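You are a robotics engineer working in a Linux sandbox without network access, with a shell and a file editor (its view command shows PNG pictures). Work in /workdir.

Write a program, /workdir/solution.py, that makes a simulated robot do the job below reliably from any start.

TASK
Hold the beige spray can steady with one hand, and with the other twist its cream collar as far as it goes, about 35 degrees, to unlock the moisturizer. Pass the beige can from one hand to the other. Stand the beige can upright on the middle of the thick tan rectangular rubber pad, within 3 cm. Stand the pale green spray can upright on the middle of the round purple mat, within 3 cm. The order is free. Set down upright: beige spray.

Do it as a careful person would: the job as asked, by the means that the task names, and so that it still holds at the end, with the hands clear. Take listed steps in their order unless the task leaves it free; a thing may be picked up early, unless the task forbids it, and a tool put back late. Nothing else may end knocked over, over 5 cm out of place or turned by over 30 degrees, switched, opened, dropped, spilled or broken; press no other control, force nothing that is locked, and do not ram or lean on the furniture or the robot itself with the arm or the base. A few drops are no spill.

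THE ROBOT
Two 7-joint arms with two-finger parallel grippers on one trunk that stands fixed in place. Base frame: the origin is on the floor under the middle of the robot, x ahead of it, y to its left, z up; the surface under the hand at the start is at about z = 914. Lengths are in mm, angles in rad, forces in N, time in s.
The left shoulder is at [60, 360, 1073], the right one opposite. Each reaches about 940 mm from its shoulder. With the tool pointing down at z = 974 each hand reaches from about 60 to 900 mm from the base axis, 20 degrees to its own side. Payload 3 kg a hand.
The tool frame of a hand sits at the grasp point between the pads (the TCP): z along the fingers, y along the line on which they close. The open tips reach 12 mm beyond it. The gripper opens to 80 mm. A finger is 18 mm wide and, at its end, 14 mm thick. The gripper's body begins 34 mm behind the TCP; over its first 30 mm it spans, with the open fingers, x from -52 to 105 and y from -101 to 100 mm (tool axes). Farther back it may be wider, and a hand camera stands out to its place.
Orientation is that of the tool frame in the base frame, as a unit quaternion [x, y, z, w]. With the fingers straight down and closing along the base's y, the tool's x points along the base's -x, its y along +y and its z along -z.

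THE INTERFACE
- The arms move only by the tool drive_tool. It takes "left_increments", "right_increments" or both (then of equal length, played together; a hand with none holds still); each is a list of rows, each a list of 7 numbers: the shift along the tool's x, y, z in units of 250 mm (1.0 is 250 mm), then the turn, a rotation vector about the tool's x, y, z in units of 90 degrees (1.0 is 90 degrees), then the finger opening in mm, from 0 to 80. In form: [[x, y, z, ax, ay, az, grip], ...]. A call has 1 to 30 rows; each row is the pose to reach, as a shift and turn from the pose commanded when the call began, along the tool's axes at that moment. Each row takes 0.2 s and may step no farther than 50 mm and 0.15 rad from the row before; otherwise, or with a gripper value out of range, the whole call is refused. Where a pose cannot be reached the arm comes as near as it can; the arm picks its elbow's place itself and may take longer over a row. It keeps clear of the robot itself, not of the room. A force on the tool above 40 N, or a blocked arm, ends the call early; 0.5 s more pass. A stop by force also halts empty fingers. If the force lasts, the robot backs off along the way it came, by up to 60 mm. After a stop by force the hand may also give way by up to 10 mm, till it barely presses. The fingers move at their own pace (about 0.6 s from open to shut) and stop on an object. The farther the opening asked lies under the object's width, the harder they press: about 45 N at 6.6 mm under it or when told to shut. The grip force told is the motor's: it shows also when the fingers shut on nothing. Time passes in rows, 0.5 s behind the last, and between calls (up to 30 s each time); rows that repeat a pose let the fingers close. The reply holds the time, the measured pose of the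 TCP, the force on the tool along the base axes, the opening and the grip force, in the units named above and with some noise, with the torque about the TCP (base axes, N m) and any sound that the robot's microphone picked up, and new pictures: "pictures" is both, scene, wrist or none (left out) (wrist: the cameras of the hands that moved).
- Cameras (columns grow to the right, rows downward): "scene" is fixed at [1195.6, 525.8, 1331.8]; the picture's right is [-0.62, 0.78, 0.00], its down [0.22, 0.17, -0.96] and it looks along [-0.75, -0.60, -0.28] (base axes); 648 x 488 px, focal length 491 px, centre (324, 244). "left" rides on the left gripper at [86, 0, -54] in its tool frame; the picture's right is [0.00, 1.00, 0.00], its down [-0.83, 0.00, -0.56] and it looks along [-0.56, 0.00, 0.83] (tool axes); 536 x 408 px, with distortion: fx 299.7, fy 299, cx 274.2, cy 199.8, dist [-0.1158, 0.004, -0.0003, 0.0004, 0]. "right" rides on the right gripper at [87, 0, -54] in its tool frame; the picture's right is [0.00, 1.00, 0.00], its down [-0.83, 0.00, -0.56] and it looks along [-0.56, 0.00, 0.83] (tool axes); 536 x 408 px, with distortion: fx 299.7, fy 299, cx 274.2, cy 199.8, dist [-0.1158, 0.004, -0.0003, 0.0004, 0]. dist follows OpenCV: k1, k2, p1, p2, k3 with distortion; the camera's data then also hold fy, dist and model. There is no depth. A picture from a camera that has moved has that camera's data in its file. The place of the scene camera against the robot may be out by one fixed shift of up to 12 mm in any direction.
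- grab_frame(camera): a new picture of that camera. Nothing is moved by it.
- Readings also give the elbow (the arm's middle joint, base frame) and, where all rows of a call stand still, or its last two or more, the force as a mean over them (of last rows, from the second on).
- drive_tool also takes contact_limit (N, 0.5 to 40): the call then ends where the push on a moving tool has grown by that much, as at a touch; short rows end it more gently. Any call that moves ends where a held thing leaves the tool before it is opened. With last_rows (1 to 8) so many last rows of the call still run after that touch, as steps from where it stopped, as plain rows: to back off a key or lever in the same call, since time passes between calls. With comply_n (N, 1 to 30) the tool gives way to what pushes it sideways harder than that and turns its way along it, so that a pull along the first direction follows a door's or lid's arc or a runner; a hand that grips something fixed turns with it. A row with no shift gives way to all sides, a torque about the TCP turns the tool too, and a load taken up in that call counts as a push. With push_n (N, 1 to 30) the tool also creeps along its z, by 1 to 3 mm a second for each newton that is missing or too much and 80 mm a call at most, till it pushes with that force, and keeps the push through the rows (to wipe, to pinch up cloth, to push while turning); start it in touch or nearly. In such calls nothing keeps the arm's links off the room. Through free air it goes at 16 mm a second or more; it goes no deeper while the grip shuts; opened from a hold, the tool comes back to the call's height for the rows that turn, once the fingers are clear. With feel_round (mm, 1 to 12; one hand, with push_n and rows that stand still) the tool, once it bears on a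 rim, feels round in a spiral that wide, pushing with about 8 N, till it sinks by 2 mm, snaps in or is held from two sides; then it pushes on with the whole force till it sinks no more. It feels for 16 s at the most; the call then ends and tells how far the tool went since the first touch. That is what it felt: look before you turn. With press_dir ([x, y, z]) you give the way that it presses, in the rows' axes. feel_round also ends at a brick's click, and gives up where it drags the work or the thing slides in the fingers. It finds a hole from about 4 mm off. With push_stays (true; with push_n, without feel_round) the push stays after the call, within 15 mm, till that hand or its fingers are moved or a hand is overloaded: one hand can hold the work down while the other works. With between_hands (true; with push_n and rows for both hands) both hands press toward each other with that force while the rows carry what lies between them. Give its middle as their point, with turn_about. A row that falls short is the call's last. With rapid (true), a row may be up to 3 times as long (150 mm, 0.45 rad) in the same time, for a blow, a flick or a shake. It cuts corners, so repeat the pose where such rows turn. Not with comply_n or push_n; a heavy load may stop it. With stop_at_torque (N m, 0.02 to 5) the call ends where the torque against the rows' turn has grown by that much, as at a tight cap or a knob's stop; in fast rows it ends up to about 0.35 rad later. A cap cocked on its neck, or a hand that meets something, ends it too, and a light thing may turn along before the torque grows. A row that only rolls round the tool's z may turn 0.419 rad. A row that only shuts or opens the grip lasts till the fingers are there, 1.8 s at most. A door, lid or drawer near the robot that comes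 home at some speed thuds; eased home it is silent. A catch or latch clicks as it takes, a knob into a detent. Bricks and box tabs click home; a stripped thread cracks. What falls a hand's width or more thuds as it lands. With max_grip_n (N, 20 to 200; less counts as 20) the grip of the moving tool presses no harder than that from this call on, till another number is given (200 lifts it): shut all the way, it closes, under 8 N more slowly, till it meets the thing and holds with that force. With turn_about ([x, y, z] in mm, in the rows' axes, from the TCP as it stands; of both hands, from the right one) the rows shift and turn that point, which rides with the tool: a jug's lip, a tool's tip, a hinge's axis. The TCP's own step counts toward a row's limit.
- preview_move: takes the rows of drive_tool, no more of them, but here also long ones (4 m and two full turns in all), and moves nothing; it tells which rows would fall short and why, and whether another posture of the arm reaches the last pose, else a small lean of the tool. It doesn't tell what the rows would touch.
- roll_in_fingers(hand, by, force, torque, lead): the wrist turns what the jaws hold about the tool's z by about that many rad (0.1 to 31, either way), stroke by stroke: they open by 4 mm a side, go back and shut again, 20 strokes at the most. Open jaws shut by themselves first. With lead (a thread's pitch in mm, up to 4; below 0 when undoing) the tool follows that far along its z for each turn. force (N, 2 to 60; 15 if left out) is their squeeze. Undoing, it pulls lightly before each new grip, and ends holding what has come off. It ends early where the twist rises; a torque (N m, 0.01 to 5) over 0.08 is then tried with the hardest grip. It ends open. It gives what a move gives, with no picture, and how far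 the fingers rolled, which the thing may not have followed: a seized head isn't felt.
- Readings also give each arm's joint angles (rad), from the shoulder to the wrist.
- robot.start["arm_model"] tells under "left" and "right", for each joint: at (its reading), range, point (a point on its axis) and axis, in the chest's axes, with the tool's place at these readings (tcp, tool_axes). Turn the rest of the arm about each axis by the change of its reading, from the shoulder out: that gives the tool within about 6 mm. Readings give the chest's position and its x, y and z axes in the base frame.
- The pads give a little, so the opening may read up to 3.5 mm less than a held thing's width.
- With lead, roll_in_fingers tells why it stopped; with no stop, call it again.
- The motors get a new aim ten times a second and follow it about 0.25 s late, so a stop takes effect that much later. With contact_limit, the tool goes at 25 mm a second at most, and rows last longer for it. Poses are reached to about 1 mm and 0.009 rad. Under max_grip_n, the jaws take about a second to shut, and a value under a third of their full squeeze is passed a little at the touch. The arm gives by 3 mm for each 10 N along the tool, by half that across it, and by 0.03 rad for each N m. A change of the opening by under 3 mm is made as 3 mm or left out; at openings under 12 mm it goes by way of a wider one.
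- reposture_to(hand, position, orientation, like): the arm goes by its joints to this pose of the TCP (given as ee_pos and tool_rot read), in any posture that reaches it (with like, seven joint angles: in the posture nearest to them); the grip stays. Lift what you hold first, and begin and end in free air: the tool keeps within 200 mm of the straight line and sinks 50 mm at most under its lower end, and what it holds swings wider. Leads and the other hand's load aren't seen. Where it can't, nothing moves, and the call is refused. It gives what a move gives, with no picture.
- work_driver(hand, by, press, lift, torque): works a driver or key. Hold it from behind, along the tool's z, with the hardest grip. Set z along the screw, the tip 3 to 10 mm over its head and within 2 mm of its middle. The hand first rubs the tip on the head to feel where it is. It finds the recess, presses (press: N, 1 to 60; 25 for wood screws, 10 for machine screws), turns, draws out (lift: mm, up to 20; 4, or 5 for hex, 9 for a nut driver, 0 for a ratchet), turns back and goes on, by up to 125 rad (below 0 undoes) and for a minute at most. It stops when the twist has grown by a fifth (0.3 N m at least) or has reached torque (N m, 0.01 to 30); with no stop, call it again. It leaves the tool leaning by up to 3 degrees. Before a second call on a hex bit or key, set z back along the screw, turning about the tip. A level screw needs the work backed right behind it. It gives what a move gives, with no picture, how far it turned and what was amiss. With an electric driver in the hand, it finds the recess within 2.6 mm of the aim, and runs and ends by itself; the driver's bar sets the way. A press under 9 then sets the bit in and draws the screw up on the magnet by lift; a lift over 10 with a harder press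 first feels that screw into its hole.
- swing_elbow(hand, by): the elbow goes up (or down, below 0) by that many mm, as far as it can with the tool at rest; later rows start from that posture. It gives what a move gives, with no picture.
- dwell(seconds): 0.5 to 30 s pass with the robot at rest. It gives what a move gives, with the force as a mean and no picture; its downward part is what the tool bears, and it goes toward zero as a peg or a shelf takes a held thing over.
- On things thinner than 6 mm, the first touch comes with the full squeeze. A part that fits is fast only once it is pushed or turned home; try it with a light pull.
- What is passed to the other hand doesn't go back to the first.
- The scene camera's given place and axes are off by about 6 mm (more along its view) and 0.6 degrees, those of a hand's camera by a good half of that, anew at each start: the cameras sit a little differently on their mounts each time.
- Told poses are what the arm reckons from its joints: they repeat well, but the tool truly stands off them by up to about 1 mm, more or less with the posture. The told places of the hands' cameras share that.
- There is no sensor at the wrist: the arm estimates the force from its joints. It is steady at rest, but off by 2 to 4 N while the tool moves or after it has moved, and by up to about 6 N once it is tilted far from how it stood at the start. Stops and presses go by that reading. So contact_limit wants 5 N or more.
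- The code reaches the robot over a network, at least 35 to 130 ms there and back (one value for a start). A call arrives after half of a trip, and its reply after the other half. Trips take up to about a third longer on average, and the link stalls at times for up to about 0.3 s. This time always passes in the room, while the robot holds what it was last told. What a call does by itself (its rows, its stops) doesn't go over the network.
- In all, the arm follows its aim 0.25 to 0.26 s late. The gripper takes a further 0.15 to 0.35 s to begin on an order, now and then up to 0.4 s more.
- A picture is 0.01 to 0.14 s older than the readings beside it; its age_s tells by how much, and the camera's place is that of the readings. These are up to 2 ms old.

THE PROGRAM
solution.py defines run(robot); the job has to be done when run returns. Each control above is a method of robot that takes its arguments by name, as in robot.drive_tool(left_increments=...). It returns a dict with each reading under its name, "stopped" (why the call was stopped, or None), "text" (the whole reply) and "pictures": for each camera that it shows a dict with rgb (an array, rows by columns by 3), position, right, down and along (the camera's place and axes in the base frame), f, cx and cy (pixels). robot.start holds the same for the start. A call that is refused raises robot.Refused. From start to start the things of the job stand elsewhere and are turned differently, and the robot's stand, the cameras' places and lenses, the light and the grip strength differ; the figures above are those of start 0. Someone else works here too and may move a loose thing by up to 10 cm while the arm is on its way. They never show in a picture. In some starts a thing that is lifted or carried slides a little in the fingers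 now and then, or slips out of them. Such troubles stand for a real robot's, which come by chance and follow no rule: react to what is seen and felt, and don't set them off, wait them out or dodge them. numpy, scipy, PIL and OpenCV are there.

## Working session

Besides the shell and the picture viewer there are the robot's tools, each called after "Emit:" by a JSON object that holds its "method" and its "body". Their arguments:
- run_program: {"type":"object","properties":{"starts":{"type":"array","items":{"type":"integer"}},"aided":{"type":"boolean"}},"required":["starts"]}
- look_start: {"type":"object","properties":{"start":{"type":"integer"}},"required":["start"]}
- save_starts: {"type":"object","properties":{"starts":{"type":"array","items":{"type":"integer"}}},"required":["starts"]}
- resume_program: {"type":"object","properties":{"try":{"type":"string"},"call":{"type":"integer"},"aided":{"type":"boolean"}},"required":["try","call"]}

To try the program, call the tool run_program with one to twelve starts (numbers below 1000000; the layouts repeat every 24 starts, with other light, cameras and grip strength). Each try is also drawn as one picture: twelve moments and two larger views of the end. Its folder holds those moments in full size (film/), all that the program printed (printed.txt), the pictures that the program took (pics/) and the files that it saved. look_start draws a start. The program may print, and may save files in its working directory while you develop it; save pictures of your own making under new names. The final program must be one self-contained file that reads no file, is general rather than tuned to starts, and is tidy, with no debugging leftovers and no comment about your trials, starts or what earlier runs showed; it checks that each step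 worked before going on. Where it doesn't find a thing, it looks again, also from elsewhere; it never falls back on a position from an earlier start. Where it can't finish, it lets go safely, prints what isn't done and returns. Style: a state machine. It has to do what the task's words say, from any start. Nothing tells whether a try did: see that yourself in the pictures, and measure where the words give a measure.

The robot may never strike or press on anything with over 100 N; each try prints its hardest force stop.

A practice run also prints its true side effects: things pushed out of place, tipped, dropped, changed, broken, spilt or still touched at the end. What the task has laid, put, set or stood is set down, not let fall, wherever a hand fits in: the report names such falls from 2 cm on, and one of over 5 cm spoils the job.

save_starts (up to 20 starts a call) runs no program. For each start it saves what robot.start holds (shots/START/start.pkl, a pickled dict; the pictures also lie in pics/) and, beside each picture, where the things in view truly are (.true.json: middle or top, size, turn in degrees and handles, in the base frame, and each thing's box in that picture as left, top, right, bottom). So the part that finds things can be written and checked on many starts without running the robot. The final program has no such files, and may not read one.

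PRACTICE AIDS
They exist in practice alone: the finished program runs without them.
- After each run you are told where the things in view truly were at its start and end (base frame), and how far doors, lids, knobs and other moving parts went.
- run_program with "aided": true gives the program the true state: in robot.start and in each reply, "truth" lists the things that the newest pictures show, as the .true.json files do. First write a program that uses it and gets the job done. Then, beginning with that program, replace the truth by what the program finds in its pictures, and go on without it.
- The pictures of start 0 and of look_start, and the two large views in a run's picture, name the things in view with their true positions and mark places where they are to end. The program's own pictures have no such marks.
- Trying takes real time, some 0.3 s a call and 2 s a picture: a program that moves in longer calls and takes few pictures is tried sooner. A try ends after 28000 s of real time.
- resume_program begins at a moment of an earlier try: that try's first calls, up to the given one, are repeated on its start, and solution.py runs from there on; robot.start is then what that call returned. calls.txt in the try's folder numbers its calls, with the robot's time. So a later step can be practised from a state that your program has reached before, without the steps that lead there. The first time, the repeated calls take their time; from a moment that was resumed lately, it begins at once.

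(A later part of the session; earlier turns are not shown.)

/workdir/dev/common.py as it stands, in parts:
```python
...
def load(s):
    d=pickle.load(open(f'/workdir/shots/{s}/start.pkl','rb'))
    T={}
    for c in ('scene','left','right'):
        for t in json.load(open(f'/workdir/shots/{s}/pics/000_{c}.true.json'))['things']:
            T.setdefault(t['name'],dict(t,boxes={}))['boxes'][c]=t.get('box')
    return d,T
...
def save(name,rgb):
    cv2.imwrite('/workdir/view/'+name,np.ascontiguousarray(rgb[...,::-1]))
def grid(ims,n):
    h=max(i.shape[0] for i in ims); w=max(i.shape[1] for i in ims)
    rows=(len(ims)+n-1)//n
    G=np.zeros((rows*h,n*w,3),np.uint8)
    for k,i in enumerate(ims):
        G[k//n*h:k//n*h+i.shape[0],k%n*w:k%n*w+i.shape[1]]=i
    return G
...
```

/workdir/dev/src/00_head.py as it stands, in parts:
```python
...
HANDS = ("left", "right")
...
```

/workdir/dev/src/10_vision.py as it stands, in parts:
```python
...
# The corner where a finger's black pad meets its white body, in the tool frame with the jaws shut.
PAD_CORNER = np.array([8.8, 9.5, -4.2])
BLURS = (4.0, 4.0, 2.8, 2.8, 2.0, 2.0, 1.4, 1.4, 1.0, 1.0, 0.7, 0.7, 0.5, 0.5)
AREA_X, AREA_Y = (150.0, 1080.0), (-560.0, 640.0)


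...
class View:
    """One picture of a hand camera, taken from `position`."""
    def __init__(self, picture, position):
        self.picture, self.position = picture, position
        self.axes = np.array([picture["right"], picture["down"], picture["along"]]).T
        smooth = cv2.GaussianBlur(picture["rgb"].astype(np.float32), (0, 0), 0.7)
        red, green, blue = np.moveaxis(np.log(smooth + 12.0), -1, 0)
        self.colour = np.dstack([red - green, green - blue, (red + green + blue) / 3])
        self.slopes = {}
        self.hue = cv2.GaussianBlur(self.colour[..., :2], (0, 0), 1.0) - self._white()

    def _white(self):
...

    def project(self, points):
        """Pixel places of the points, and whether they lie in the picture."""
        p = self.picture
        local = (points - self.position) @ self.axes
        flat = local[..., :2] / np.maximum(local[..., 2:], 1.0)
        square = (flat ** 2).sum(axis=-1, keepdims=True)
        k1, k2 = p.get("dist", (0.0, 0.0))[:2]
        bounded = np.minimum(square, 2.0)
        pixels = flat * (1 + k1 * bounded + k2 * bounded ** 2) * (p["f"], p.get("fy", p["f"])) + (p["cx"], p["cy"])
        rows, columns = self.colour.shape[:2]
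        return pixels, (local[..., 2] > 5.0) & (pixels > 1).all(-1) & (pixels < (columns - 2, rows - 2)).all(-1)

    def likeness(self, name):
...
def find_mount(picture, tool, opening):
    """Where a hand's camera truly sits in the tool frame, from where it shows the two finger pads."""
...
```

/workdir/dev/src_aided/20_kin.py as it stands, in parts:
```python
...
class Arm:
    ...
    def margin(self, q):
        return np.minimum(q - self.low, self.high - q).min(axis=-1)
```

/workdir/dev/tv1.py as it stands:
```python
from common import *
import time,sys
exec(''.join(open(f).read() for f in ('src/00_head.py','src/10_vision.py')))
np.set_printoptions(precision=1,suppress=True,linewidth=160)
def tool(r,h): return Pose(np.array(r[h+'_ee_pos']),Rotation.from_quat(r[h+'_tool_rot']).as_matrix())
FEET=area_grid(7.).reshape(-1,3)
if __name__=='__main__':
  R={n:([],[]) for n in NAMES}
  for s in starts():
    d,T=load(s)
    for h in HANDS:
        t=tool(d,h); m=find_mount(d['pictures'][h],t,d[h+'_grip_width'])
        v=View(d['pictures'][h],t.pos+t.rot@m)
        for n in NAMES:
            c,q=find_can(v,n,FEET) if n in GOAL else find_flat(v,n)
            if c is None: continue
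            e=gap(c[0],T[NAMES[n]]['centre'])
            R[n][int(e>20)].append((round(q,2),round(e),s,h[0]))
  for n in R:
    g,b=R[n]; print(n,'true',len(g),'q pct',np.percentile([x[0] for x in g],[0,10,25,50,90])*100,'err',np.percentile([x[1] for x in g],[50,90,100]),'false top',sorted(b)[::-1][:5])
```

```bash
cd /workdir/dev && cat src/35_scene.py src/40_job.py
```

```text
# ---------------------------------------------------------------- what is known

THINGS = ("pad", "mat", "beige", "green")
# The rating that a sighting needs; less will do where the thing was seen before.
SURE = {"pad": 0.35, "mat": 0.2, "beige": 0.4, "green": 0.42}


class Scene:
    """What the hand cameras have shown of the cans, the pad and the mat."""

    def __init__(self, robot, body):
        self.robot, self.body = robot, body
        self.mounts = {hand: find_mount(robot.start["pictures"][hand], body.pose(hand), body.width(hand))
                       for hand in HANDS}
        self.cans, self.flats = {}, {}
        self.vagueness = {}

    def look(self, hand):
        tool = self.body.pose(hand)
        picture = self.robot.grab_frame(camera=hand)["pictures"][hand]
        return View(picture, tool.pos + tool.rot @ self.mounts[hand])

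    def knows(self, name):
        return name in self.vagueness

    def place(self, name):
        return self.cans[name].foot if name in GOAL else self.flats[name].middle

    def note(self, name, thing, vagueness=0.0):
        (self.cans if name in GOAL else self.flats)[name] = thing
        self.vagueness[name] = vagueness

    def doubt(self, name):
        """The thing has to be found afresh; its last place still counts as an obstacle."""
        self.vagueness.pop(name, None)

    def search(self, name, view):
        if name not in GOAL:
            return find_flat(view, name)
        feet = self.ground(area_grid(7.0).reshape(-1, 3))
        if self.knows(name):
            can, rating = find_can(view, name, feet[np.linalg.norm(feet - self.place(name), axis=1) < 15.0])
            if rating > SURE[name]:
                return can, rating
        return find_can(view, name, feet)

    def sight(self, names, view, close=False):
        """Looks for these things in a view and gives those that it doesn't show.

        A sighting replaces the last one if it is sharper, or finds the thing elsewhere, or is a `close` one.
        """
        missing = []
        for name in names:
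            thing, rating = self.search(name, view)
            distance = rating and np.linalg.norm(thing[0] - view.position)
            stayed = rating and self.knows(name) and gap(thing[0], self.place(name)) < 8.0 + 0.02 * distance
            if rating < SURE[name] * (0.65 if stayed else 1.0):
                missing.append(name)
            elif close or not stayed or distance / rating ** 2 < self.vagueness[name]:
                self.note(name, thing, 0.0 if close else distance / rating ** 2)
        return missing

    def ground(self, points):
        """The points brought down on the pad, the mat or the counter."""
        heights = np.full(points.shape[:-1], COUNTER)
        for name, flat in self.flats.items():
            heights = np.where(outside(name, flat, points) < 0, flat.middle[2], heights)
        return points + UP * (heights - points[..., 2])[..., None]

    def level_spot(self, place):
        """The nearest spot where a can stands clear of the edges of the pad and the mat."""
        steps = np.arange(-72.0, 72.1, 4.0)
        shifts = np.array(list(itertools.product(steps, steps, [0.0])))
        cost = np.linalg.norm(shifts, axis=1)
        for name, flat in self.flats.items():
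            cost[np.abs(outside(name, flat, place + shifts)) < CAN_RADIUS + 6.0] = np.inf
        return self.ground(place + shifts[cost.argmin()])


# ---------------------------------------------------------------- the job

PITCH = np.radians(4.0)
GRIP_HEIGHT = {"beige": 112.0, "green": 100.0}
STAND_OFF, CLEAR = 160.0, 130.0
# Cans travel low and in short legs, so that one that slips is neither dropped far nor dragged far.
CARRY_LEVEL = COUNTER + 43.0
CARRY_LEG = 25.0
COLLAR_GRIP_HEIGHT = 205.0
PASS_SPACING = 40.0
# Where both arms can work on one can, and the ways to offer it to the left hand, best first:
# (the right hand's heading in degrees, a shift from the pad's middle toward the right).
SHARED_LOW, SHARED_HIGH = np.array([330.0, -120.0, COUNTER]), np.array([600.0, 200.0, CARRY_LEVEL])
TWIST_OFFERS = [(120, 0.0), (100, 0.0), (135, 0.0), (120, 60.0), (100, 60.0)]
PASS_OFFERS = [(100, 0.0), (120, 0.0), (135, 0.0), (80, 0.0), (120, 60.0), (100, 60.0), (120, 120.0)]
LOOKOUT_LEVEL = COUNTER + 460.0
CAMERA_SLANT = np.radians(34.0)
NEAR, FAR = np.array([420.0, -90.0, COUNTER]), np.array([740.0, 210.0, COUNTER])
SEARCH = [("right", NEAR), ("left", FAR), ("left", NEAR), ("right", FAR),
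          ("right", NEAR + (100.0, -200.0, 0.0)), ("left", FAR + (-250.0, 0.0, 0.0)),
          ("right", FAR + (0.0, -350.0, 0.0)), ("left", FAR + (120.0, 200.0, 0.0))]
AIM_TOLERANCE = 18.0
MAX_STEPS, MAX_TROUBLES, MAX_ATTEMPTS, MAX_TWISTS = 600, 14, 8, 3


class State(Enum):
    SURVEY = auto()
    CHOOSE = auto()
    APPROACH = auto()
    CLOSE_IN = auto()
    GRASP = auto()
    CARRY = auto()
    TAKE_COLLAR = auto()
    TWIST = auto()
    TAKE_OVER = auto()
    HAND_OVER = auto()
    AIM = auto()
    SET_DOWN = auto()
    RELEASE = auto()
    RECOVER = auto()
    GIVE_UP = auto()
    END = auto()


OFFERING = (State.CARRY, State.TAKE_COLLAR, State.TAKE_OVER)


def in_tool(pose, can):
    return Can(pose.rot.T @ (can.foot - pose.pos), pose.rot.T @ can.axis)


def in_base(pose, can):
    return Can(pose.pos + pose.rot @ can.foot, pose.rot @ can.axis)


def holding(grip, foot, heading):
    """The tool pose that puts a can, held as `grip`, upright with its foot there."""
    rot = side_grip(heading) @ turn(np.cross(grip.axis, (1.0, 0.0, 0.0)))
    return Pose(foot - rot @ grip.foot, rot)


def side_grasp(height):
    """A can, in the tool frame, as it lies when gripped at this height."""
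    axis = np.array([np.cos(PITCH), 0.0, -np.sin(PITCH)])
    return Can(np.array([0.0, 0.0, 2.5]) - axis * height, axis)


def at_level(place, height):
    return np.array([place[0], place[1], height])


class Job:
    """The state machine: each state is the method of the same name, and gives the next state."""

    def __init__(self, robot):
        self.robot = robot
        self.body = Body(robot)
        self.scene = Scene(robot, self.body)
        self.name, self.hand = "green", "left"
        self.grip = None
        self.surveyed = self.unlocked = self.passed = False
        self.twists, self.twisted = 0, 0.0
        self.offer = 0
        self.attempts = {name: 0 for name in GOAL}

    def run(self):
        state, troubles = State.SURVEY, 0
        for step in itertools.count():
            if state is State.END:
                return self.report()
            if step > MAX_STEPS or troubles > MAX_TROUBLES:
                state = State.GIVE_UP
            try:
                state = getattr(self, state.name.lower())()
            except (Trouble, self.robot.Refused) as trouble:
                print(f"Trouble in {state.name}: {trouble}")
                if isinstance(trouble, NoWay) and state in OFFERING and self.next_offer():
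                    state = State.CARRY
                else:
                    troubles += 1
                    state = State.RECOVER

    def report(self):
        undone = [f"the {name} can is not known to stand on the middle of the {GOAL[name]}"
                  for name in GOAL if not self.is_placed(name)]
        undone += ["the collar is not unlocked"] * (not self.unlocked)
        undone += ["the beige can has not changed hands"] * (not self.passed)
        print("Not done: " + "; ".join(undone) if undone else "Done: " + ", ".join(
            f"{name} can {self.miss(name):.0f} mm from the middle of the {GOAL[name]}" for name in GOAL))

    # ------------------------------------------------------------ what the states share

    @property
    def helper(self):
        return OTHER[self.hand]

    @property
    def can(self):
        return self.scene.cans[self.name]

    @property
    def goal(self):
        return self.scene.place(GOAL[self.name])

    @property
    def must_pass(self):
        return self.name == "beige" and not self.passed

    @property
    def must_twist(self):
        return self.must_pass and not self.unlocked and self.twists < MAX_TWISTS

    @property
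    def offers(self):
        return TWIST_OFFERS if self.must_twist else PASS_OFFERS

    def all_cans(self):
        return list(self.scene.cans.values())

    def other_cans(self):
        return [can for name, can in self.scene.cans.items() if name != self.name]

    def is_found(self, name):
        return self.scene.knows(name) and self.scene.knows(GOAL[name])

    def miss(self, name):
        return gap(self.scene.place(name), self.scene.place(GOAL[name]))

    def is_placed(self, name):
        return self.is_found(name) and self.miss(name) < AIM_TOLERANCE

    def is_high(self, hand):
        return self.body.pose(hand).pos[2] > LOOKOUT_LEVEL - 100.0

    def heading(self, hand):
        return heading_of(self.body.pose(hand).rot[:, 2])

    def radial(self, hand, place):
        return heading_of(place - self.body.arms[hand].shoulder)

    def grip_height(self):
        return -self.grip.foot @ self.grip.axis

    def needs_new_grip(self):
        """Whether the can has slid too far: for a safe hold, or to leave the other hand room at the collar."""
        return self.grip_height() > (GRIP_HEIGHT["beige"] + 9.0 if self.must_twist else 135.0)

    def has_sunk(self):
        return self.can.foot[2] < CARRY_LEVEL - 6.0

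    def destination(self):
        """Where the held can's foot is carried, and the headings that the hand may have there."""
        foot = at_level(self.goal, CARRY_LEVEL)
        if self.must_pass:
            heading, shift = self.offers[self.offer % len(self.offers)]
            return np.clip(foot - (0.0, shift, 0.0), SHARED_LOW, SHARED_HIGH), [np.radians(heading)]
        inward = -1.0 if self.hand == "left" else 1.0
        return foot, self.radial(self.hand, foot) + inward * np.radians(np.arange(-15, 106, 15))

    def next_offer(self):
        """Goes on to another way of offering the can to the left hand; tells whether one was left."""
        self.offer += 1
        return self.must_pass and self.offer % len(self.offers) > 0

    def go(self, hand, options, obstacles, costs=0.0):
        """Takes the best way to one of the options: a pose, followed by poses that must be in reach from it."""
        ways = [self.body.ways_to(hand, option[0]) for option in options]
        routes = [way + option[1:] for option, some in zip(options, ways) for way in some]
        legs = [obstacles] * 3 + [self.other_cans()] * (len(options[0]) - 1)
        costs = np.repeat(np.broadcast_to(costs, len(options)), len(ways[0]))
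        self.body.move(hand, routes[self.body.choose(hand, routes, legs, costs)][:3])

    def watch(self, hand, place, swing=0.0):
        """Takes a hand high over the counter, with its camera on the place; `swing` asks for another side."""
        pose = self.body.pose(hand)
        sight_line = pose.rot @ (-np.sin(CAMERA_SLANT), 0.0, np.cos(CAMERA_SLANT))
        if not swing and self.is_high(hand) and unit(place - pose.pos) @ sight_line > 0.97:
            return
        options, costs = [], []
        shoulder = at_level(self.body.arms[hand].shoulder, LOOKOUT_LEVEL)
        for aside, reach in itertools.product(np.radians([-40.0, -20.0, 0.0, 20.0, 40.0]), (280.0, 390.0, 500.0, 590.0)):
            post = shoulder + level(self.radial(hand, place) + swing + aside) * reach
            heading = heading_of(place - post + 60.0 * level(self.radial(hand, place)))
            distance = (place - post) @ level(heading)
            lean = CAMERA_SLANT - np.arctan2(distance + 86.0, LOOKOUT_LEVEL + 54.0 - COUNTER)
            options.append([Pose(post, top_grip(heading, lean))])
            crossing = post[1] if hand == "right" else -post[1]
            costs.append(abs(distance - 300.0) / 1000.0 + max(0.0, crossing + 120.0) / 500.0 + abs(aside) / 5.0)
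        self.go(hand, options, self.all_cans(), costs)

    def feel(self):
        """Checks that the can is still held, and sees how it now sits in the fingers."""
        if not COLLAR_WIDTH - 4.0 < self.body.width(self.hand) < 2 * CAN_RADIUS + 7.0:
            self.grip = None
            self.scene.doubt(self.name)
            raise Trouble(f"the {self.name} can has left the fingers")
        pose = self.body.pose(self.hand)
        grip = in_tool(pose, fit_held(self.scene.look(self.hand), in_base(pose, self.grip), pose))
        if np.linalg.norm(grip.foot - self.grip.foot) > 2.5 or grip.axis @ self.grip.axis < np.cos(0.025):
            self.grip = grip
        self.scene.note(self.name, in_base(pose, self.grip))

    def holds_body(self, hand):
        return abs(self.body.width(hand) - 2 * CAN_RADIUS) < 5.0

    def back_off(self, hand):
        """Opens a hand and draws it straight back till it is clear of the can."""
        body = self.body
        if body.opening[hand] != OPEN:
            body.set_jaws(hand, OPEN, max_grip_n=200)
            if body.width(hand) < OPEN - 8.0:
                body.set_jaws(hand, OPEN)
        if self.name in self.scene.cans:
            room = distance_to_rod(body.pose(hand).pos, self.can, CAN_HEIGHT)
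            if room < CLEAR - 10.0:
                body.move(hand, [shifted(body.pose(hand), room - CLEAR)], CARRY_STEP)

    def lower(self, ground, limit):
        """Lowers the held can till it touches; tells whether it did. `ground` is the height expected."""
        body, hand = self.body, self.hand
        pose = body.pose(hand)
        height = in_base(pose, self.grip).foot[2]
        fine = min(height, ground + 7.0)
        levels = np.r_[np.arange(height - 2.5, fine, -2.5), np.arange(fine - 1.0, COUNTER - 10.0, -1.0)]
        return body.play(hand, [shifted(pose, up=z - height) for z in levels], contact_limit=limit) is not None

    # ------------------------------------------------------------ the states

    def survey(self):
        """Finds all four things, from one viewpoint after another."""
        scene, missing = self.scene, THINGS
        for hand, place in SEARCH[:2]:
            if not self.is_high(hand):
                self.watch(hand, place)
        for hand in HANDS:
            unseen = scene.sight(THINGS, scene.look(hand))
            missing = [name for name in missing if name in unseen]
        for hand, place in SEARCH:
            if missing:
                with suppress(NoWay):
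                    self.watch(hand, place)
                    missing = scene.sight(missing, scene.look(hand))
        for name in missing:
            scene.doubt(name)
        self.surveyed = True
        return State.CHOOSE

    def choose(self):
        """Picks the next can and the hand for it; ends once a survey shows nothing left to do."""
        waiting = [name for name in ("green", "beige")
                   if self.is_found(name) and self.attempts[name] < MAX_ATTEMPTS
                   and not (self.is_placed(name) and (self.passed or name == "green"))]
        if not waiting:
            return State.END if self.surveyed else State.SURVEY
        self.name = min(waiting, key=lambda name: self.attempts[name] // 4)
        self.attempts[self.name] += 1
        other_hand = self.name == "green" and self.attempts["green"] == 6
        self.hand = "right" if self.must_pass or other_hand else "left"
        self.surveyed, self.offer = False, 0
        return State.APPROACH

    def approach(self):
        """Sets the free hand to watch the goal, and brings the other one level before the can."""
        hand, scene = self.hand, self.scene
        self.watch(self.helper, self.goal)
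        scene.sight(THINGS, scene.look(self.helper))
        grip = side_grasp(GRIP_HEIGHT[self.name])
        foot, ends = self.destination()
        starts = self.radial(hand, self.can.foot) + np.radians(np.arange(-105, 106, 15))
        options = []
        for start, end in itertools.product(starts, ends[::2]):
            if abs(end - start) < 1.7:
                grasp, over = holding(grip, self.can.foot, start), holding(grip, foot, end)
                options.append([shifted(grasp, -STAND_OFF), grasp, shifted(grasp, up=30.0), over])
        self.go(hand, options, self.all_cans())
        return State.CLOSE_IN

    def close_in(self):
        """Looks at the can and goes one step closer, till it stands between the fingers."""
        hand, scene = self.hand, self.scene
        pose = self.body.pose(hand)
        can = track_can(scene.look(hand), self.name, scene.ground(self.can.foot))
        if can is None:
            scene.doubt(self.name)
            raise Trouble(f"the {self.name} can is not where it was seen")
        scene.note(self.name, Can(scene.ground(can.foot), UP))
        grasp = holding(side_grasp(GRIP_HEIGHT[self.name]), self.can.foot, self.heading(hand))
        _, aside, ahead = pose.rot.T @ (grasp.pos - pose.pos)
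        if np.hypot(aside, ahead) < 3.0:
            return State.GRASP
        if ahead > 65.0:
            back = max(ahead - 60.0, 45.0)
        else:
            back = 0.0 if abs(aside) < 9.0 else max(ahead, 45.0)
        self.body.move(hand, [shifted(grasp, -back)], CARRY_STEP)
        return State.CLOSE_IN

    def grasp(self):
        self.body.set_jaws(self.hand, SHUT)
        if not self.holds_body(self.hand):
            self.scene.doubt(self.name)
            raise Trouble(f"the fingers did not shut on the {self.name} can")
        self.grip = in_tool(self.body.pose(self.hand), self.can)
        return State.CARRY

    def carry(self):
        """Checks the hold, then lifts the can or takes it one leg farther."""
        body, hand = self.body, self.hand
        self.feel()
        pose, (foot, ends) = body.pose(hand), self.destination()
        if self.needs_new_grip() or not self.must_pass and gap(self.can.foot, foot) < 5.0:
            return State.AIM
        if self.has_sunk():
            body.move(hand, [shifted(pose, up=CARRY_LEVEL - self.can.foot[2])], FINE_STEP)
            return State.CARRY
        overs = [holding(self.grip, foot, end) for end in ends]
        routes = [[over, shifted(over, up=-30.0), shifted(over, -CLEAR, -30.0)] for over in overs]
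        over = overs[body.choose(hand, routes, [self.other_cans()] * (1 if self.must_pass else 3))]
        leg = body.rows(hand, [over], CARRY_LEG, 0.2)
        if any(gap(leg[0].pos, other.foot) < 2 * CAN_RADIUS + 20.0 for other in self.other_cans()):
            raise Trouble("the other can is in the way")
        if self.must_pass and np.linalg.norm(over.pos - pose.pos) < 5.0 and np.abs(over.rot - pose.rot).max() < 0.04:
            return State.TAKE_COLLAR if self.must_twist else State.TAKE_OVER
        body.move(hand, leg[:1], CARRY_STEP)
        return State.CARRY

    def take_collar(self):
        """The free hand comes down over the held can and grips its collar lightly."""
        body, hand = self.body, self.helper

        def over_collar(heading, up=0.0):
            return Pose(self.can.foot + self.can.axis * (COLLAR_GRIP_HEIGHT + up), top_grip(heading))

        starts = self.heading(self.hand) + np.radians([150.0, 162.0, 175.0])
        options = [[over_collar(start, 60.0), over_collar(start), over_collar(start + COLLAR_TRAVEL)] for start in starts]
        self.go(hand, options, self.other_cans() + [Can(self.can.foot - 30.0 * UP, UP)])
        self.feel()
        if self.needs_new_grip():
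            return State.CARRY
        body.opening[hand] = 60.0
        body.move(hand, [over_collar(heading_of(-body.pose(hand).rot[:, 0]))], FINE_STEP)
        body.set_jaws(hand, SHUT, max_grip_n=25)
        self.feel()
        height = (body.pose(hand).pos - self.can.foot) @ self.can.axis
        if abs(body.width(hand) - COLLAR_WIDTH) > 3.0 or abs(height - COLLAR_GRIP_HEIGHT) > 5.0:
            self.back_off(hand)
            return State.CARRY
        return State.TWIST

    def twist(self):
        """Turns the collar till it meets its stop; the click or the angle tells that it is the stop."""
        body, hand = self.body, self.helper
        begin = body.pose(hand)
        turned, clicked, stalls = 0.0, False, 0
        self.twists += 1
        while stalls < 3 and turned < COLLAR_TRAVEL + np.radians(9.0):
            to_go = COLLAR_TRAVEL - np.radians(5.0) - self.twisted - turned
            angle, pace = (min(to_go, 0.18), 0.044) if to_go > 0.03 else (0.27, 0.012)
            goal = Pose(begin.pos, turn(UP * (turned + angle)) @ begin.rot)
            stopped = body.play(hand, body.rows(hand, [goal], 5.0, pace), stop_at_torque=0.35)
            before, turned = turned, Rotation.from_matrix(body.pose(hand).rot @ begin.rot.T).as_rotvec()[2]
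            clicked |= "click" in str(body.reading.get("heard"))
            if stopped and (clicked or self.twisted + turned > COLLAR_TRAVEL - np.radians(1.0)):
                self.unlocked = True
                break
            stalls += bool(stopped) or turned < before + angle / 2
        self.unlocked |= clicked
        self.twisted += turned
        self.offer = 0
        self.back_off(hand)
        return State.CARRY

    def take_over(self):
        """The free hand comes from the opposite side and grips the can under the holding fingers."""
        body, taker = self.body, self.helper

        def under_fingers(heading):
            return holding(side_grasp(min(self.grip_height() - PASS_SPACING, 90.0)), self.can.foot, heading)

        grasps = [under_fingers(self.heading(self.hand) + angle) for angle in np.radians(np.arange(160, 201, 10))]
        self.go(taker, [[shifted(grasp, -CLEAR), grasp, shifted(grasp, up=-30.0)] for grasp in grasps], self.all_cans())
        self.feel()
        if self.needs_new_grip() or self.has_sunk():
            return State.CARRY
        body.move(taker, [under_fingers(self.heading(taker))], CARRY_STEP)
        body.set_jaws(taker, SHUT)
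        self.feel()
        if not self.holds_body(taker) or self.can.foot[2] < self.scene.ground(self.can.foot)[2] + 12.0:
            self.back_off(taker)
            return State.CARRY
        return State.HAND_OVER

    def hand_over(self):
        giver = self.hand
        self.hand, self.passed = self.helper, True
        self.grip = in_tool(self.body.pose(self.hand), self.can)
        self.back_off(giver)
        self.watch(giver, self.goal)
        return State.CARRY

    def aim(self):
        """Has the free hand check that the goal still lies where it did."""
        scene = self.scene
        for swing in (0.0, 0.6, -0.6):
            with suppress(NoWay):
                self.watch(self.helper, self.goal, swing)
                if not scene.sight([GOAL[self.name]], scene.look(self.helper)):
                    break
        return State.SET_DOWN if self.needs_new_grip() or self.miss(self.name) < 8.0 else State.CARRY

    def set_down(self):
        """Stands the can upright on the nearest level spot, by touch."""
        body, hand = self.body, self.hand
        self.feel()
        spot = self.scene.level_spot(self.can.foot)
        if gap(spot, self.can.foot) > 3.0 or tilt_of(self.can) > 0.05:
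            clear = max(self.can.foot[2], COUNTER + THICKNESS["pad"] + 10.0)
            body.move(hand, [shifted(body.pose(hand), up=clear - self.can.foot[2]),
                             holding(self.grip, at_level(spot, clear), self.heading(hand))], FINE_STEP)
        for limit in (6.0, 9.0, 12.0):
            if not self.lower(spot[2], limit):
                raise Trouble(f"the {self.name} can met nothing on its way down")
            self.feel()
            unseen_slide = 12.0 if self.grip_height() < 90.0 else 0.0
            if self.can.foot[2] < spot[2] + 5.0 + unseen_slide:
                return State.RELEASE
        raise Trouble(f"the {self.name} can does not come to rest")

    def release(self):
        """Lets go, draws back, and measures from close by where the can stands."""
        body, hand, scene = self.body, self.hand, self.scene
        self.grip = None
        self.back_off(hand)
        pose = body.pose(hand)
        body.move(hand, [Pose(at_level(pose.pos, self.can.foot[2] + 120.0), side_grip(self.heading(hand), PITCH))])
        view = scene.look(hand)
        can = track_can(view, self.name, self.can.foot)
        if can is None:
            scene.doubt(self.name)
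            raise Trouble(f"the {self.name} can does not stand where it was put")
        scene.note(self.name, can)
        if self.miss(self.name) < MAT_RADIUS and scene.sight([GOAL[self.name]], view, close=True):
            return State.SURVEY
        return State.CHOOSE

    def recover(self):
        """Frees the hands, by setting down what is held, and has everything looked at again."""
        self.back_off(self.helper)
        if self.grip is not None:
            return State.SET_DOWN
        self.back_off(self.hand)
        return State.SURVEY

    def give_up(self):
        """Lowers what is held till it rests, then opens both hands and takes them up."""
        harmless = suppress(Trouble, self.robot.Refused)
        with harmless:
            self.back_off(self.helper)
        if self.grip is not None:
            with harmless:
                self.lower(self.scene.ground(self.can.foot)[2], 9.0)
                self.scene.note(self.name, in_base(self.body.pose(self.hand), self.grip))
            self.scene.doubt(self.name)
        for hand, place in SEARCH[:2]:
            with harmless:
                self.back_off(hand)
                self.watch(hand, place)
        return State.END


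def run(robot):
    Job(robot).run()
```

```bash
cd /workdir/dev && cat tv10.py mkset.py devwrap.py build.sh; ls; ls /workdir /workdir/runs 2>/dev/null | head -80
```

```text
from tv1 import *
import pickle,multiprocessing as mp
def one(a):
    tag,p,pos,cans,flats=a; v=View(dict(p,rgb=cv2.imdecode(p['rgb'],1)),pos); feet=FEET.copy(); o=[]
    for n,c in flats.items(): feet[np.hypot(*(feet-c)[:,:2].T)<(58 if n=='mat' else 85),2]=COUNTER+THICKNESS[n]
    for n,c in cans.items():
        f,q=find_can(v,n,feet); vis=v.project(np.array([c-90*UP,c+120*UP]))[1].all()
        o.append((n,tag,round(q,2),round(gap(f.foot,c)) if f else 999,vis,c[2]>1013))
    return o
if __name__=='__main__':
    t=time.time(); S=pickle.load(open('set.pkl','rb')); o=sum(mp.Pool(2).map(one,S),[]); print('s per find',(time.time()-t)/len(S))
    for n in GOAL:
        for on in (False,True):
            a=[x for x in o if x[0]==n and x[5]==on]; g=[x for x in a if x[3]<=22 and x[4]]; b=[x for x in a if x[3]>22]
            print(n,on,'good',len(g),np.percentile([x[2] for x in g],[0,10,50])*100,'err',np.percentile([x[3] for x in g],[50,90,100]),'missed',[x[1] for x in b if x[4]],'false',[x[1:4] for x in sorted(b,key=lambda x:-x[2])[:5]])
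# collects high views with the true can places (cans at rest at their start or end place)
from tv1 import *
import re,pickle
out=[]
def add(tag,p,pos,cans,flats): out.append((tag,dict(p,rgb=cv2.imencode('.png',p['rgb'])[1],truth=None),pos,cans,flats))
for s in starts():
    d,T=load(s)
    for h in HANDS:
        t=tool(d,h); add(f's{s}{h[0]}',d['pictures'][h],t.pos+t.rot@find_mount(d['pictures'][h],t,80),{n:np.array(T[NAMES[n]]['centre']) for n in GOAL},{n:np.array(T[NAMES[n]]['centre']) for n in THICKNESS})
for run in sorted(os.listdir('../runs')):
    if run<'006': continue
    s=int(run.split('start')[1]); T=load(s%24)[1]; tr=open(f'../runs/{run}/trace.txt').read()
    if 'Note' in tr and 'SET_DOWN>RELEASE' in tr and len(re.findall('SET_DOWN>RELEASE',tr))>2: continue
    rel={n:(int(c),np.array(eval(re.sub(r'\.\s+','.,',re.search(n+r' (\[.*?\])',l).group(1)))) if n+' [' in l else np.array(T[NAMES[GOAL[n]]]['centre'][:2])) for l in tr.split('\n') for c,n in re.findall(r'^RELEASE>\w+ c(\d+) t\d+ (\w+)',l)}
    st,log=runlog(run); last=st; M={h:find_mount(st['pictures'][h],tool(st,h),80) for h in HANDS}; seen=set()
    for i,(n,k,r) in enumerate(log):
        if 'left_ee_pos' in r: last=r
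        for h,p in (r.get('pictures') or {}).items():
            t=tool(last,h)
            if t.pos[2]<1250 or min(last['left_grip_width'],last['right_grip_width'])<70: continue
            cans={n:np.r_[rel[n][1],1020] if i>rel[n][0] else np.array(T[NAMES[n]]['centre']) for n in GOAL}
            add(f'{run[2:].replace("_start","/")}:{i+1}',p,t.pos+t.rot@M[h],cans,{n:np.array(T[NAMES[n]]['centre']) for n in THICKNESS})
pickle.dump(out,open('set.pkl','wb')); print(len(out))


import pickle as _pickle, io as _io, contextlib as _ctx
_run=run
_TRUTH={}
_N={'beige':'moisturizer spray','green':'aloe moisturizer spray','pad':'silicone swatch pad','mat':'silicone trivet'}
_LOG=[]
class _Tap:
    def __init__(s,r): s._r=r; s.start=r.start; s.Refused=r.Refused; s._take(r.start)
    def _take(s,r):
        for t in r.get('truth') or []: _TRUTH[t['name']]=t
    def __getattr__(s,n):
        f=getattr(s._r,n)
        def g(**k):
            r=f(**k); _LOG.append((n,k,r)); s._take(r)
            if r.get('heard') or r.get('stopped'): print('   [call %d]'%len(_LOG),r.get('t'),r.get('heard'),str(r.get('stopped'))[:70])
            return r
        return g
def _wrap(f,n):
    def g(s):
        HOOK(s,n)
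        k=len(_LOG)+1; r=f(s); b=s.body
        line='%s>%s c%d t%.0f %s/%s w%.1f,%.1f'%(n,r.name,k,b.reading['t'],s.name,s.hand,b.width('left'),b.width('right'))
        if s.grip is not None:
            line+=' h%.1f tilt%.1f z%.0f'%(s.grip_height(),np.degrees(tilt_of(s.can)),s.can.foot[2]-COUNTER)
            if n=='CARRY' and s.grip_height()-getattr(s,'_h',0)>4>-getattr(s,'_h',-9) : print('Note slid to %.0f'%s.grip_height(),s.name,s.hand,'c%d'%k)
            s._h=s.grip_height()
        else: s._h=-9
        if n in('SURVEY','APPROACH','CLOSE_IN','AIM','RELEASE'):
            for m in THINGS:
                if not s.scene.knows(m): line+=' %s ?'%m
                elif _N[m] in _TRUTH: line+=' %s %.0f'%(m,gap(s.scene.place(m),_TRUTH[_N[m]]['centre']))
                else: line+=' %s %s'%(m,s.scene.place(m)[:2].round())
        if n=='TWIST': line+=' twisted %.1f %s'%(np.degrees(s.twisted),s.unlocked)
        print(line); return r
    return g
def HOOK(s,n): pass
for _s in State:
    if _s.name!='END': setattr(Job,_s.name.lower(),_wrap(getattr(Job,_s.name.lower()),_s.name))
_sight=Scene.sight
def _ff(f):
    def g(v,name,*a):
        r=f(v,name,*a); print('     see c%d'%len(_LOG),name,'%.2f'%r[1],None if r[0] is None else r[0][0].round()); return r
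    return g
find_can=_ff(find_can); find_flat=_ff(find_flat)
def run(robot):
    np.set_printoptions(precision=2,suppress=True,linewidth=170)
    t=_Tap(robot); b=_io.StringIO()
    try:
        with _ctx.redirect_stdout(b): _run(t)
    finally:
        for n,k,r in _LOG:
            for p in (r.get('pictures') or {}).values(): p['rgb']=cv2.imencode('.png',p['rgb'])[1]
        _pickle.dump((robot.start,_LOG),open('log.pkl','wb')); open('trace.txt','w').write(b.getvalue())
        for l in b.getvalue().split('\n'):
            if l.startswith(('Trouble','Not done','Done','Note')): print(l[:170])
cd /workdir/dev; cat src/*.py "$@" > ../solution.py; python -m py_compile ../solution.py && wc -l ../solution.py
aided_eyes.py
build.sh
cams.py
colour.py
common.py
dbg.py
devwrap.py
exp1.py
exp_base.py
fing.py
fing2.py
kin.py
list.py
mkset.py
mock.py
mont.py
ortho.py
prof.py
reach.py
set.pkl
sheet.py
src
src_aided
tv1.py
tv10.py
tv2.py
tv3.py
tv4.py
tv5.py
tv6.py
tv6s.py
tv7.py
tv8.py
tv9.py
zoom.py
/workdir:
__pycache__
dev
pics
runs
shots
solution.py
start0
view

/workdir/runs:
005_start10
005_start11
005_start12
005_start13
005_start14
005_start15
005_start4
005_start5
005_start6
005_start7
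005_start8
005_start9
006_start12
006_start4
006_start5
006_start9
007_start112
007_start113
007_start114
007_start115
007_start116
007_start117
007_start118
007_start119
007_start120
007_start121
007_start122
007_start123
```

```bash
cd /workdir/dev && cat mock.py
```

```text
"""kinematic stand-in for logic and planner tests; vision replaced by truth"""
from common import *
import sys,io,contextlib,time
exec(''.join(open(f).read() for f in sorted(glob.glob('src/*.py'))))
W=None
class View:
    def __init__(s,p,position): s.position=position; s.rot=p
    def sees(s,P):
        l=s.rot.T@(P-s.position); z=l@[-.56,0,.83]; return z>0 and abs(l[1])<.85*z and abs(l@[-.83,0,-.56])<.66*z
find_mount=lambda *a: np.array([86.,0,-54])
def find_flat(v,n): f=W.flat[n]; return (Flat(f.middle+np.r_[W.rng.normal(0,3,2),0],f.heading),.7) if v.sees(f.middle) else (None,0.)
def find_can(v,n,feet): c=W.can[n]; return (Can(c.foot+np.r_[W.rng.normal(0,3,2),0],UP),.6) if v.sees(c.foot+20*UP) and v.sees(c.foot+175*UP) else (None,0.)
def track_can(v,name,foot):
    for c in W.can.values():
        if gap(c.foot,foot)<30 and v.sees(c.foot+172*UP): return c
def fit_held(views,guess,tool): return min(W.can.values(),key=lambda c:gap(c.foot,guess.foot))
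_choose=Body.choose
def _ch(s,hand,routes,cans,costs=0.):
    i=_choose(s,hand,routes,cans,costs); e=s.rate(hand,[routes[i]],cans)[0][0]; W.ease[W.state]=min(W.ease.get(W.state,9),e); return i
Body.choose=_ch
for st in State:
    if st.name!='END':
        def wrap(f,n):
            def g(s):
                W.state=n; W.states.append(n); W.event(s); return f(s)
            return g
        setattr(Job,st.name.lower(),wrap(getattr(Job,st.name.lower()),st.name))
class Mock:
    class Refused(Exception): pass
    def __init__(s,n,mode=''):
        s.start,T=load(n%24); s.arm={h:Arm(s.start,h) for h in HANDS}; s.rng=np.random.default_rng(n); s.mode=mode
        s.q={h:np.array([s.start[h+'_joint angles']]) for h in HANDS}
        s.p={h:Pose(np.array(s.start[h+'_ee_pos']),Rotation.from_quat(s.start[h+'_tool_rot']).as_matrix()) for h in HANDS}
        s.w={h:80 for h in HANDS}; s.t=0; s.ease={}; s.states=[]; s.collar=0; s.notes=[]
        s.can={k:Can(np.array(T[NAMES[k]]['centre'])-95.3*UP,UP) for k in GOAL}
        s.flat={k:Flat(at_level(T[NAMES[k]]['centre'],COUNTER+THICKNESS[k]),.3) for k in THICKNESS}
        s.held={}; s.minm=9; s.pics=0; s.moved=set()
    def ground(s,p): return max([COUNTER]+[f.middle[2] for k,f in s.flat.items() if outside(k,f,p)<20])
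    def shove(s,k):
        for _ in range(200):
            d=level(s.rng.uniform(0,7))*s.rng.uniform(50,100); p=(s.can[k].foot if k in GOAL else s.flat[k].middle)+d
            R={'pad':110,'mat':60,'beige':45,'green':45}
            if all(gap(p,(s.can[o].foot if o in GOAL else s.flat[o].middle))>R[k]+R[o] for o in R if o!=k) and p[0]>290+R[k]/3 and np.hypot(p[0],p[1])<1030: break
        else: return
        if k in GOAL: s.can[k]=Can(p,UP)
        else: s.flat[k]=Flat(p,s.flat[k].heading)
        s.notes.append(f'move {k} {p[:2].round()}')
    def event(s,job):
        k=job.name if s.state=='CLOSE_IN' else GOAL[job.name] if s.state=='CARRY' else None
        if 'm' in s.mode and k and k not in s.moved and s.rng.random()<.4: s.moved.add(k); s.shove(k)
        if 's' in s.mode and len(s.held)==1 and s.rng.random()<.06:
            h,(n,g)=next(iter(s.held.items())); c=s.can[n]; d=min(s.rng.choice([7,100]),c.foot[2]-s.ground(c.foot))
            s.can[n]=Can(c.foot-UP*d,c.axis); s.held[h]=(n,in_tool(s.p[h],s.can[n])); s.notes.append(f'slip{d:.0f}@{s.state}')
    def reply(s,stopped=None,heard=None):
        r={'stopped':stopped,'heard':heard,'t':round(s.t,1)}
        for h in HANDS: r.update({h+'_ee_pos':s.p[h].pos,h+'_tool_rot':Rotation.from_matrix(s.p[h].rot).as_quat(),h+'_joint angles':s.q[h][0],h+'_grip_width':s.w[h]})
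        return r
    def grab_frame(s,camera): s.pics+=1; return {'pictures':{camera:s.p[camera].rot}}
    def drive_tool(s,left_increments=None,right_increments=None,**k):
        h,rows=('left',left_increments) if left_increments else ('right',right_increments)
        p0=s.p[h]; s.t+=.6; heard=None
        for r in rows:
            s.t+=.2
            p=Pose(p0.pos+p0.rot@np.array(r[:3])*250,p0.rot@turn(np.array(r[3:6])*np.pi/2))
            dr=Rotation.from_matrix(p.rot@s.p[h].rot.T).as_rotvec()
            assert np.linalg.norm(p.pos-s.p[h].pos)<50 and np.linalg.norm(dr)<.15
            s.q[h],miss=s.arm[h].solve(s.q[h],p.pos,p.rot,4); s.minm=min(s.minm,s.arm[h].margin(s.q[h])[0])
            if miss[0]>3: s.notes.append(f'MISS{miss[0]:.0f}@{s.state}')
            s.p[h]=p
            if s.w[h]==33:
                s.collar+=dr[2]
                if s.collar>COLLAR_TRAVEL+.02 and 'stop_at_torque' in k: return s.reply('torque','click')
            if h in s.held:
                n=s.held[h][0]; c=s.can[n]=in_base(p,s.held[h][1])
                if c.foot[2]<s.ground(c.foot)-.5:
                    if 'contact_limit' in k: return s.reply('touch')
                    if c.foot[2]<s.ground(c.foot)-3: s.notes.append(f'RAM@{s.state}')
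            if r[6]>0:
                if s.held.pop(h,None) and not s.held and abs(c.foot[2]-s.ground(c.foot))>5: s.notes.append('DROP')
                s.w[h]=r[6]
            elif h not in s.held:
                s.w[h]=0
                for n,c in s.can.items():
                    if distance_to_rod(p.pos,c,220)<10:
                        if p.pos[2]-c.foot[2]<180: s.held[h]=(n,in_tool(p,c)); s.w[h]=51
                        else: s.w[h]=33
        return s.reply()
if __name__=='__main__':
    mode=sys.argv[1]
    for n in eval(sys.argv[2]):
        W=m=Mock(n,mode); b=io.StringIO(); t=time.time()
        with contextlib.redirect_stdout(b): run(m)
        L=b.getvalue().strip().split('\n'); k=min(m.ease,key=m.ease.get)
        ok=all(gap(m.can[c].foot,m.flat[GOAL[c]].middle)<20 for c in GOAL) and m.collar>.6 and L[-1].startswith('Done')
        print(n,'ok' if ok else 'FAIL','cpu%.0f t%.0f steps%d pics%d m%.2f ease %.2f@%s'%(time.time()-t,m.t,len(m.states),m.pics,m.minm,m.ease[k],k),' '.join(m.notes)[:200],'|'.join(l.replace('Trouble in ','') for l in L if not l.startswith('Done') and 'not where it was seen' not in l)[:300],flush=True)
```

View /workdir/start0/pics/000_right.png

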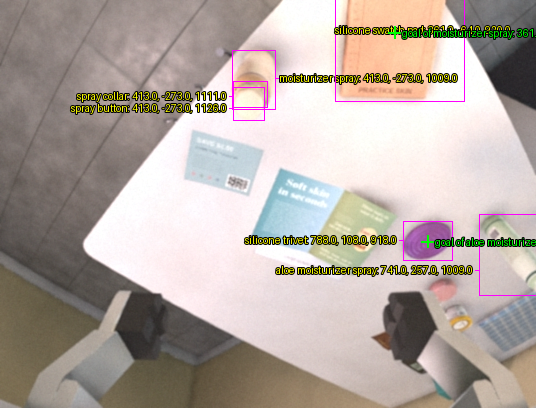

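```bash
cd /workdir/dev && export OMP_NUM_THREADS=1 && time python tv10.py
```

```text
s per find 0.5685634664309922
beige False good 95 [17.  27.4 53. ] err [ 2.  5. 21.] missed ['s0r', 's27r', 's29r', '7/116:56', '7/117:44', '7/117:55', '7/117:57'] false [('7/117:44', 0.35, 25), ('s2r', 0.31, 387), ('7/121:4', 0.3, 434), ('s0r', 0.29, 28), ('7/117:57', 0.28, 51)]
beige True good 34 [44.  49.  52.5] err [3. 4. 8.] missed [] false [('7/115:119', 0.0, 999), ('7/119:118', 0.0, 999)]
green False good 102 [46.  54.  61.5] err [ 3.  6. 11.] missed ['s11r', 's13r', 's35r'] false [('s13r', 0.31, 79), ('s11r', 0.3, 106), ('s35r', 0.26, 184), ('s15r', 0.22, 440), ('7/121:2', 0.21, 556)]
green True good 40 [40. 60. 67.] err [ 7. 13. 13.] missed ['7/118:40'] false [('7/118:40', 0.4, 53), ('7/119:44', 0.24, 348), ('7/113:40', 0.22, 458), ('7/114:60', 0.18, 412), ('7/113:105', 0.0, 999)]
real	1m46.216s
user	3m19.587s
sys	0m4.859s
```

```bash
cd /workdir/dev && cat tv1.py tv2.py common.py | head -120; git -C /workdir status 2>/dev/null | head -3; cp -r src src_before_mask
```

```text
from common import *
import time,sys
exec(''.join(open(f).read() for f in ('src/00_head.py','src/10_vision.py')))
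np.set_printoptions(precision=1,suppress=True,linewidth=160)
def tool(r,h): return Pose(np.array(r[h+'_ee_pos']),Rotation.from_quat(r[h+'_tool_rot']).as_matrix())
FEET=area_grid(7.).reshape(-1,3)
if __name__=='__main__':
  R={n:([],[]) for n in NAMES}
  for s in starts():
    d,T=load(s)
    for h in HANDS:
        t=tool(d,h); m=find_mount(d['pictures'][h],t,d[h+'_grip_width'])
        v=View(d['pictures'][h],t.pos+t.rot@m)
        for n in NAMES:
            c,q=find_can(v,n,FEET) if n in GOAL else find_flat(v,n)
            if c is None: continue
            e=gap(c[0],T[NAMES[n]]['centre'])
            R[n][int(e>20)].append((round(q,2),round(e),s,h[0]))
  for n in R:
    g,b=R[n]; print(n,'true',len(g),'q pct',np.percentile([x[0] for x in g],[0,10,25,50,90])*100,'err',np.percentile([x[1] for x in g],[50,90,100]),'false top',sorted(b)[::-1][:5])
from tv1 import *
np.set_printoptions(precision=1,suppress=True,linewidth=200)
def true_can(r,name):
    T={t['name']:t for t in r['truth']}
    b=T.get(NAMES[name]); c=T.get({'beige':'spray collar','green':'aloe spray collar'}[name])
    if b is None: return None
    ax=unit(np.array(c['axis'],float)) if c else UP
    return Can(np.array(b['centre'])-ax*95.3,ax)
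def frames(run):
    st,log=runlog(run); last=st
    M={h:find_mount(st['pictures'][h],tool(st,h),st[h+'_grip_width']) for h in HANDS}
    for i,(n,k,r) in enumerate(log):
        if 'left_ee_pos' in r: last=r
        for h,p in (r.get('pictures') or {}).items():
            if h=='scene': continue
            t=tool(last,h); yield i+1,h,t,View(p,t.pos+t.rot@M[h]),r,last
def err(t,c,tc,h=100):
    return np.r_[t.rot.T@(c.foot+c.axis*h-tc.foot-tc.axis*h),np.degrees(t.rot.T@np.cross(tc.axis,c.axis))[1:]]
if __name__=='__main__':
  res={}; rng=np.random.default_rng(1); tt=[]
  for run in sys.argv[1:]:
    prev={}
    for i,h,t,v,r,last in frames(run):
        for name in GOAL:
            tc=true_can(r,name)
            if tc is None or tc.foot[2]<800: continue
            loc=t.rot.T@(tc.foot-t.pos); w=last[h+'_grip_width']
            if abs(t.rot[2,2])<.5 and abs(loc[1])<30 and loc[2]<170:
                if 44<w<56:
                    g=prev.get(h,Can(t.rot.T@(tc.foot-t.pos),t.rot.T@tc.axis)); t0=time.time()
                    c=fit_held(v,Can(t.pos+t.rot@g.foot,t.rot@g.axis),t); prev[h]=Can(t.rot.T@(c.foot-t.pos),t.rot.T@c.axis); tt.append(time.time()-t0)
                    kind='held%d'%(round(-loc[0]/40)*40)
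                elif tc.foot[2]<930:
                    prev.pop(h,None); kind='side%d'%(round(loc[2]/60)*60)
                    c=track_can(v,name,tc.foot+np.r_[rng.uniform(-1,1,2)*(4+loc[2]/10),0])
                    for k in range(3):
                        f=track_can(v,name,tc.foot+level(rng.uniform(0,7))*rng.uniform(45,100))
                        if f is not None and gap(f.foot,tc.foot)>8: print(run,i,kind,'FALSE',(t.rot.T@(f.foot-tc.foot)),can_edges(v,batch_of(f),.7)[...,0].ravel()*10)
                    if c is None: print(run,i,kind,'none'); continue
                else: continue
                e=err(t,c,tc); E=can_edges(v,batch_of(c),.7)[...,0]
                res.setdefault(kind,[]).append(np.r_[e,E[0,0]*10,E[1,0]*10])
                if np.abs(e).max()>3.5: print(run,i,kind,name,e,E.ravel()*10)
  print('fit time',np.mean(tt))
  for k in sorted(res):
    a=np.array(res[k]); print(k,len(a),'mean',np.median(a,0),'sd',a.std(0),'min',a.min(0)[5:])
import pickle, json, numpy as np, glob, os, cv2
def load(s):
    d=pickle.load(open(f'/workdir/shots/{s}/start.pkl','rb'))
    T={}
    for c in ('scene','left','right'):
        for t in json.load(open(f'/workdir/shots/{s}/pics/000_{c}.true.json'))['things']:
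            T.setdefault(t['name'],dict(t,boxes={}))['boxes'][c]=t.get('box')
    return d,T
def starts():
    return sorted(int(x) for x in os.listdir('/workdir/shots'))
def save(name,rgb):
    cv2.imwrite('/workdir/view/'+name,np.ascontiguousarray(rgb[...,::-1]))
def grid(ims,n):
    h=max(i.shape[0] for i in ims); w=max(i.shape[1] for i in ims)
    rows=(len(ims)+n-1)//n
    G=np.zeros((rows*h,n*w,3),np.uint8)
    for k,i in enumerate(ims):
        G[k//n*h:k//n*h+i.shape[0],k%n*w:k%n*w+i.shape[1]]=i
    return G
def label(im,t):
    im=np.ascontiguousarray(im.copy()); cv2.putText(im,str(t),(5,20),0,0.7,(255,0,0),2); return im
def project(p,P):
    d=np.asarray(P,float)-p['position']
    z=d@p['along']; zz=np.maximum(z,1e-3); x=d@p['right']/zz; y=d@p['down']/zz
    r2=x*x+y*y
    if 'dist' in p:
        k1,k2,p1,p2,k3=p['dist']; g=1+k1*r2+k2*r2*r2+k3*r2**3
        x,y=x*g+2*p1*x*y+p2*(r2+2*x*x),y*g+p1*(r2+2*y*y)+2*p2*x*y
    u=p['f']*x+p['cx']; v=p.get('fy',p['f'])*y+p['cy']
    bad=(z<5)|(r2>2.5)
    return np.where(bad,-999,u),np.where(bad,-999,v)
def runlog(run):
    st,log=pickle.load(open(f'/workdir/runs/{run}/log.pkl','rb'))
    for n,k,r in log:
        for p in (r.get('pictures') or {}).values():
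            if p['rgb'].ndim<3: p['rgb']=cv2.imdecode(p['rgb'],1)
    return st,log
NAMES={'beige':'moisturizer spray','green':'aloe moisturizer spray','pad':'silicone swatch pad','mat':'silicone trivet'}
```

```bash
cd /workdir/dev && python - <<'E'
import re
p='src/10_vision.py'; s=open(p).read()
s=s.replace('''PAD_CORNER = np.array([8.8, 9.5, -4.2])
''','''PAD_CORNER = np.array([8.8, 9.5, -4.2])
# A finger's outline as (y, z) in the tool frame with the jaws shut, and half its width; both with a margin.
FINGER_SIDE, FINGER_HALF = ((-1.5, 14.0), (15.0, 14.0), (-1.5, -6.0), (28.0, -22.0), (28.0, -36.0), (6.0, -36.0)), 11.0
''')
s=s.replace('''        self.slopes = {}
        self.hue''','''        self.slopes = {}
        self.hidden = np.zeros(smooth.shape[:2], np.uint8)
        self.hue''')
s=s.replace('''    def project(self, points):
        """Pixel places of the points, and whether they lie in the picture."""''','''    def hide_fingers(self, tool, opening):
        """From now on, what lies behind the camera's own fingers counts as not seen."""
        for side in (-1.0, 1.0):
            corners = [(x, side * (y + opening / 2), z) for x in (-FINGER_HALF, FINGER_HALF) for y, z in FINGER_SIDE]
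            pixels, _ = self.project(tool.pos + np.array(corners) @ tool.rot.T)
            cv2.fillConvexPoly(self.hidden, cv2.convexHull(np.int32(pixels)), 1)

    def project(self, points):
        """Pixel places of the points, and whether the picture shows them."""''')
s=s.replace('''        rows, columns = self.colour.shape[:2]
        return pixels, (local[..., 2] > 5.0) & (pixels > 1).all(-1) & (pixels < (columns - 2, rows - 2)).all(-1)
''','''        inside = np.clip(pixels, 1, np.subtract(self.hidden.shape[::-1], 2))
        hidden = self.hidden[inside[..., 1].astype(int), inside[..., 0].astype(int)]
        return pixels, (local[..., 2] > 5.0) & (inside == pixels).all(-1) & (hidden == 0)
''')
open(p,'w').write(s)
E
cat > tv11.py <<'E'
from tv1 import *
ims=[]
for s in (0,5):
  d,T=load(s)
  for h in HANDS:
    t=tool(d,h); v=View(d['pictures'][h],t.pos+t.rot@find_mount(d['pictures'][h],t,80)); v.hide_fingers(t,80)
    im=v.picture['rgb'].copy(); cv2.drawContours(im,cv2.findContours(v.hidden,0,2)[0],-1,(255,0,0),1); ims.append(im[240:])
save('sheet.png',grid(ims,2))
E
python tv11.py
```

```text
(no output)
```

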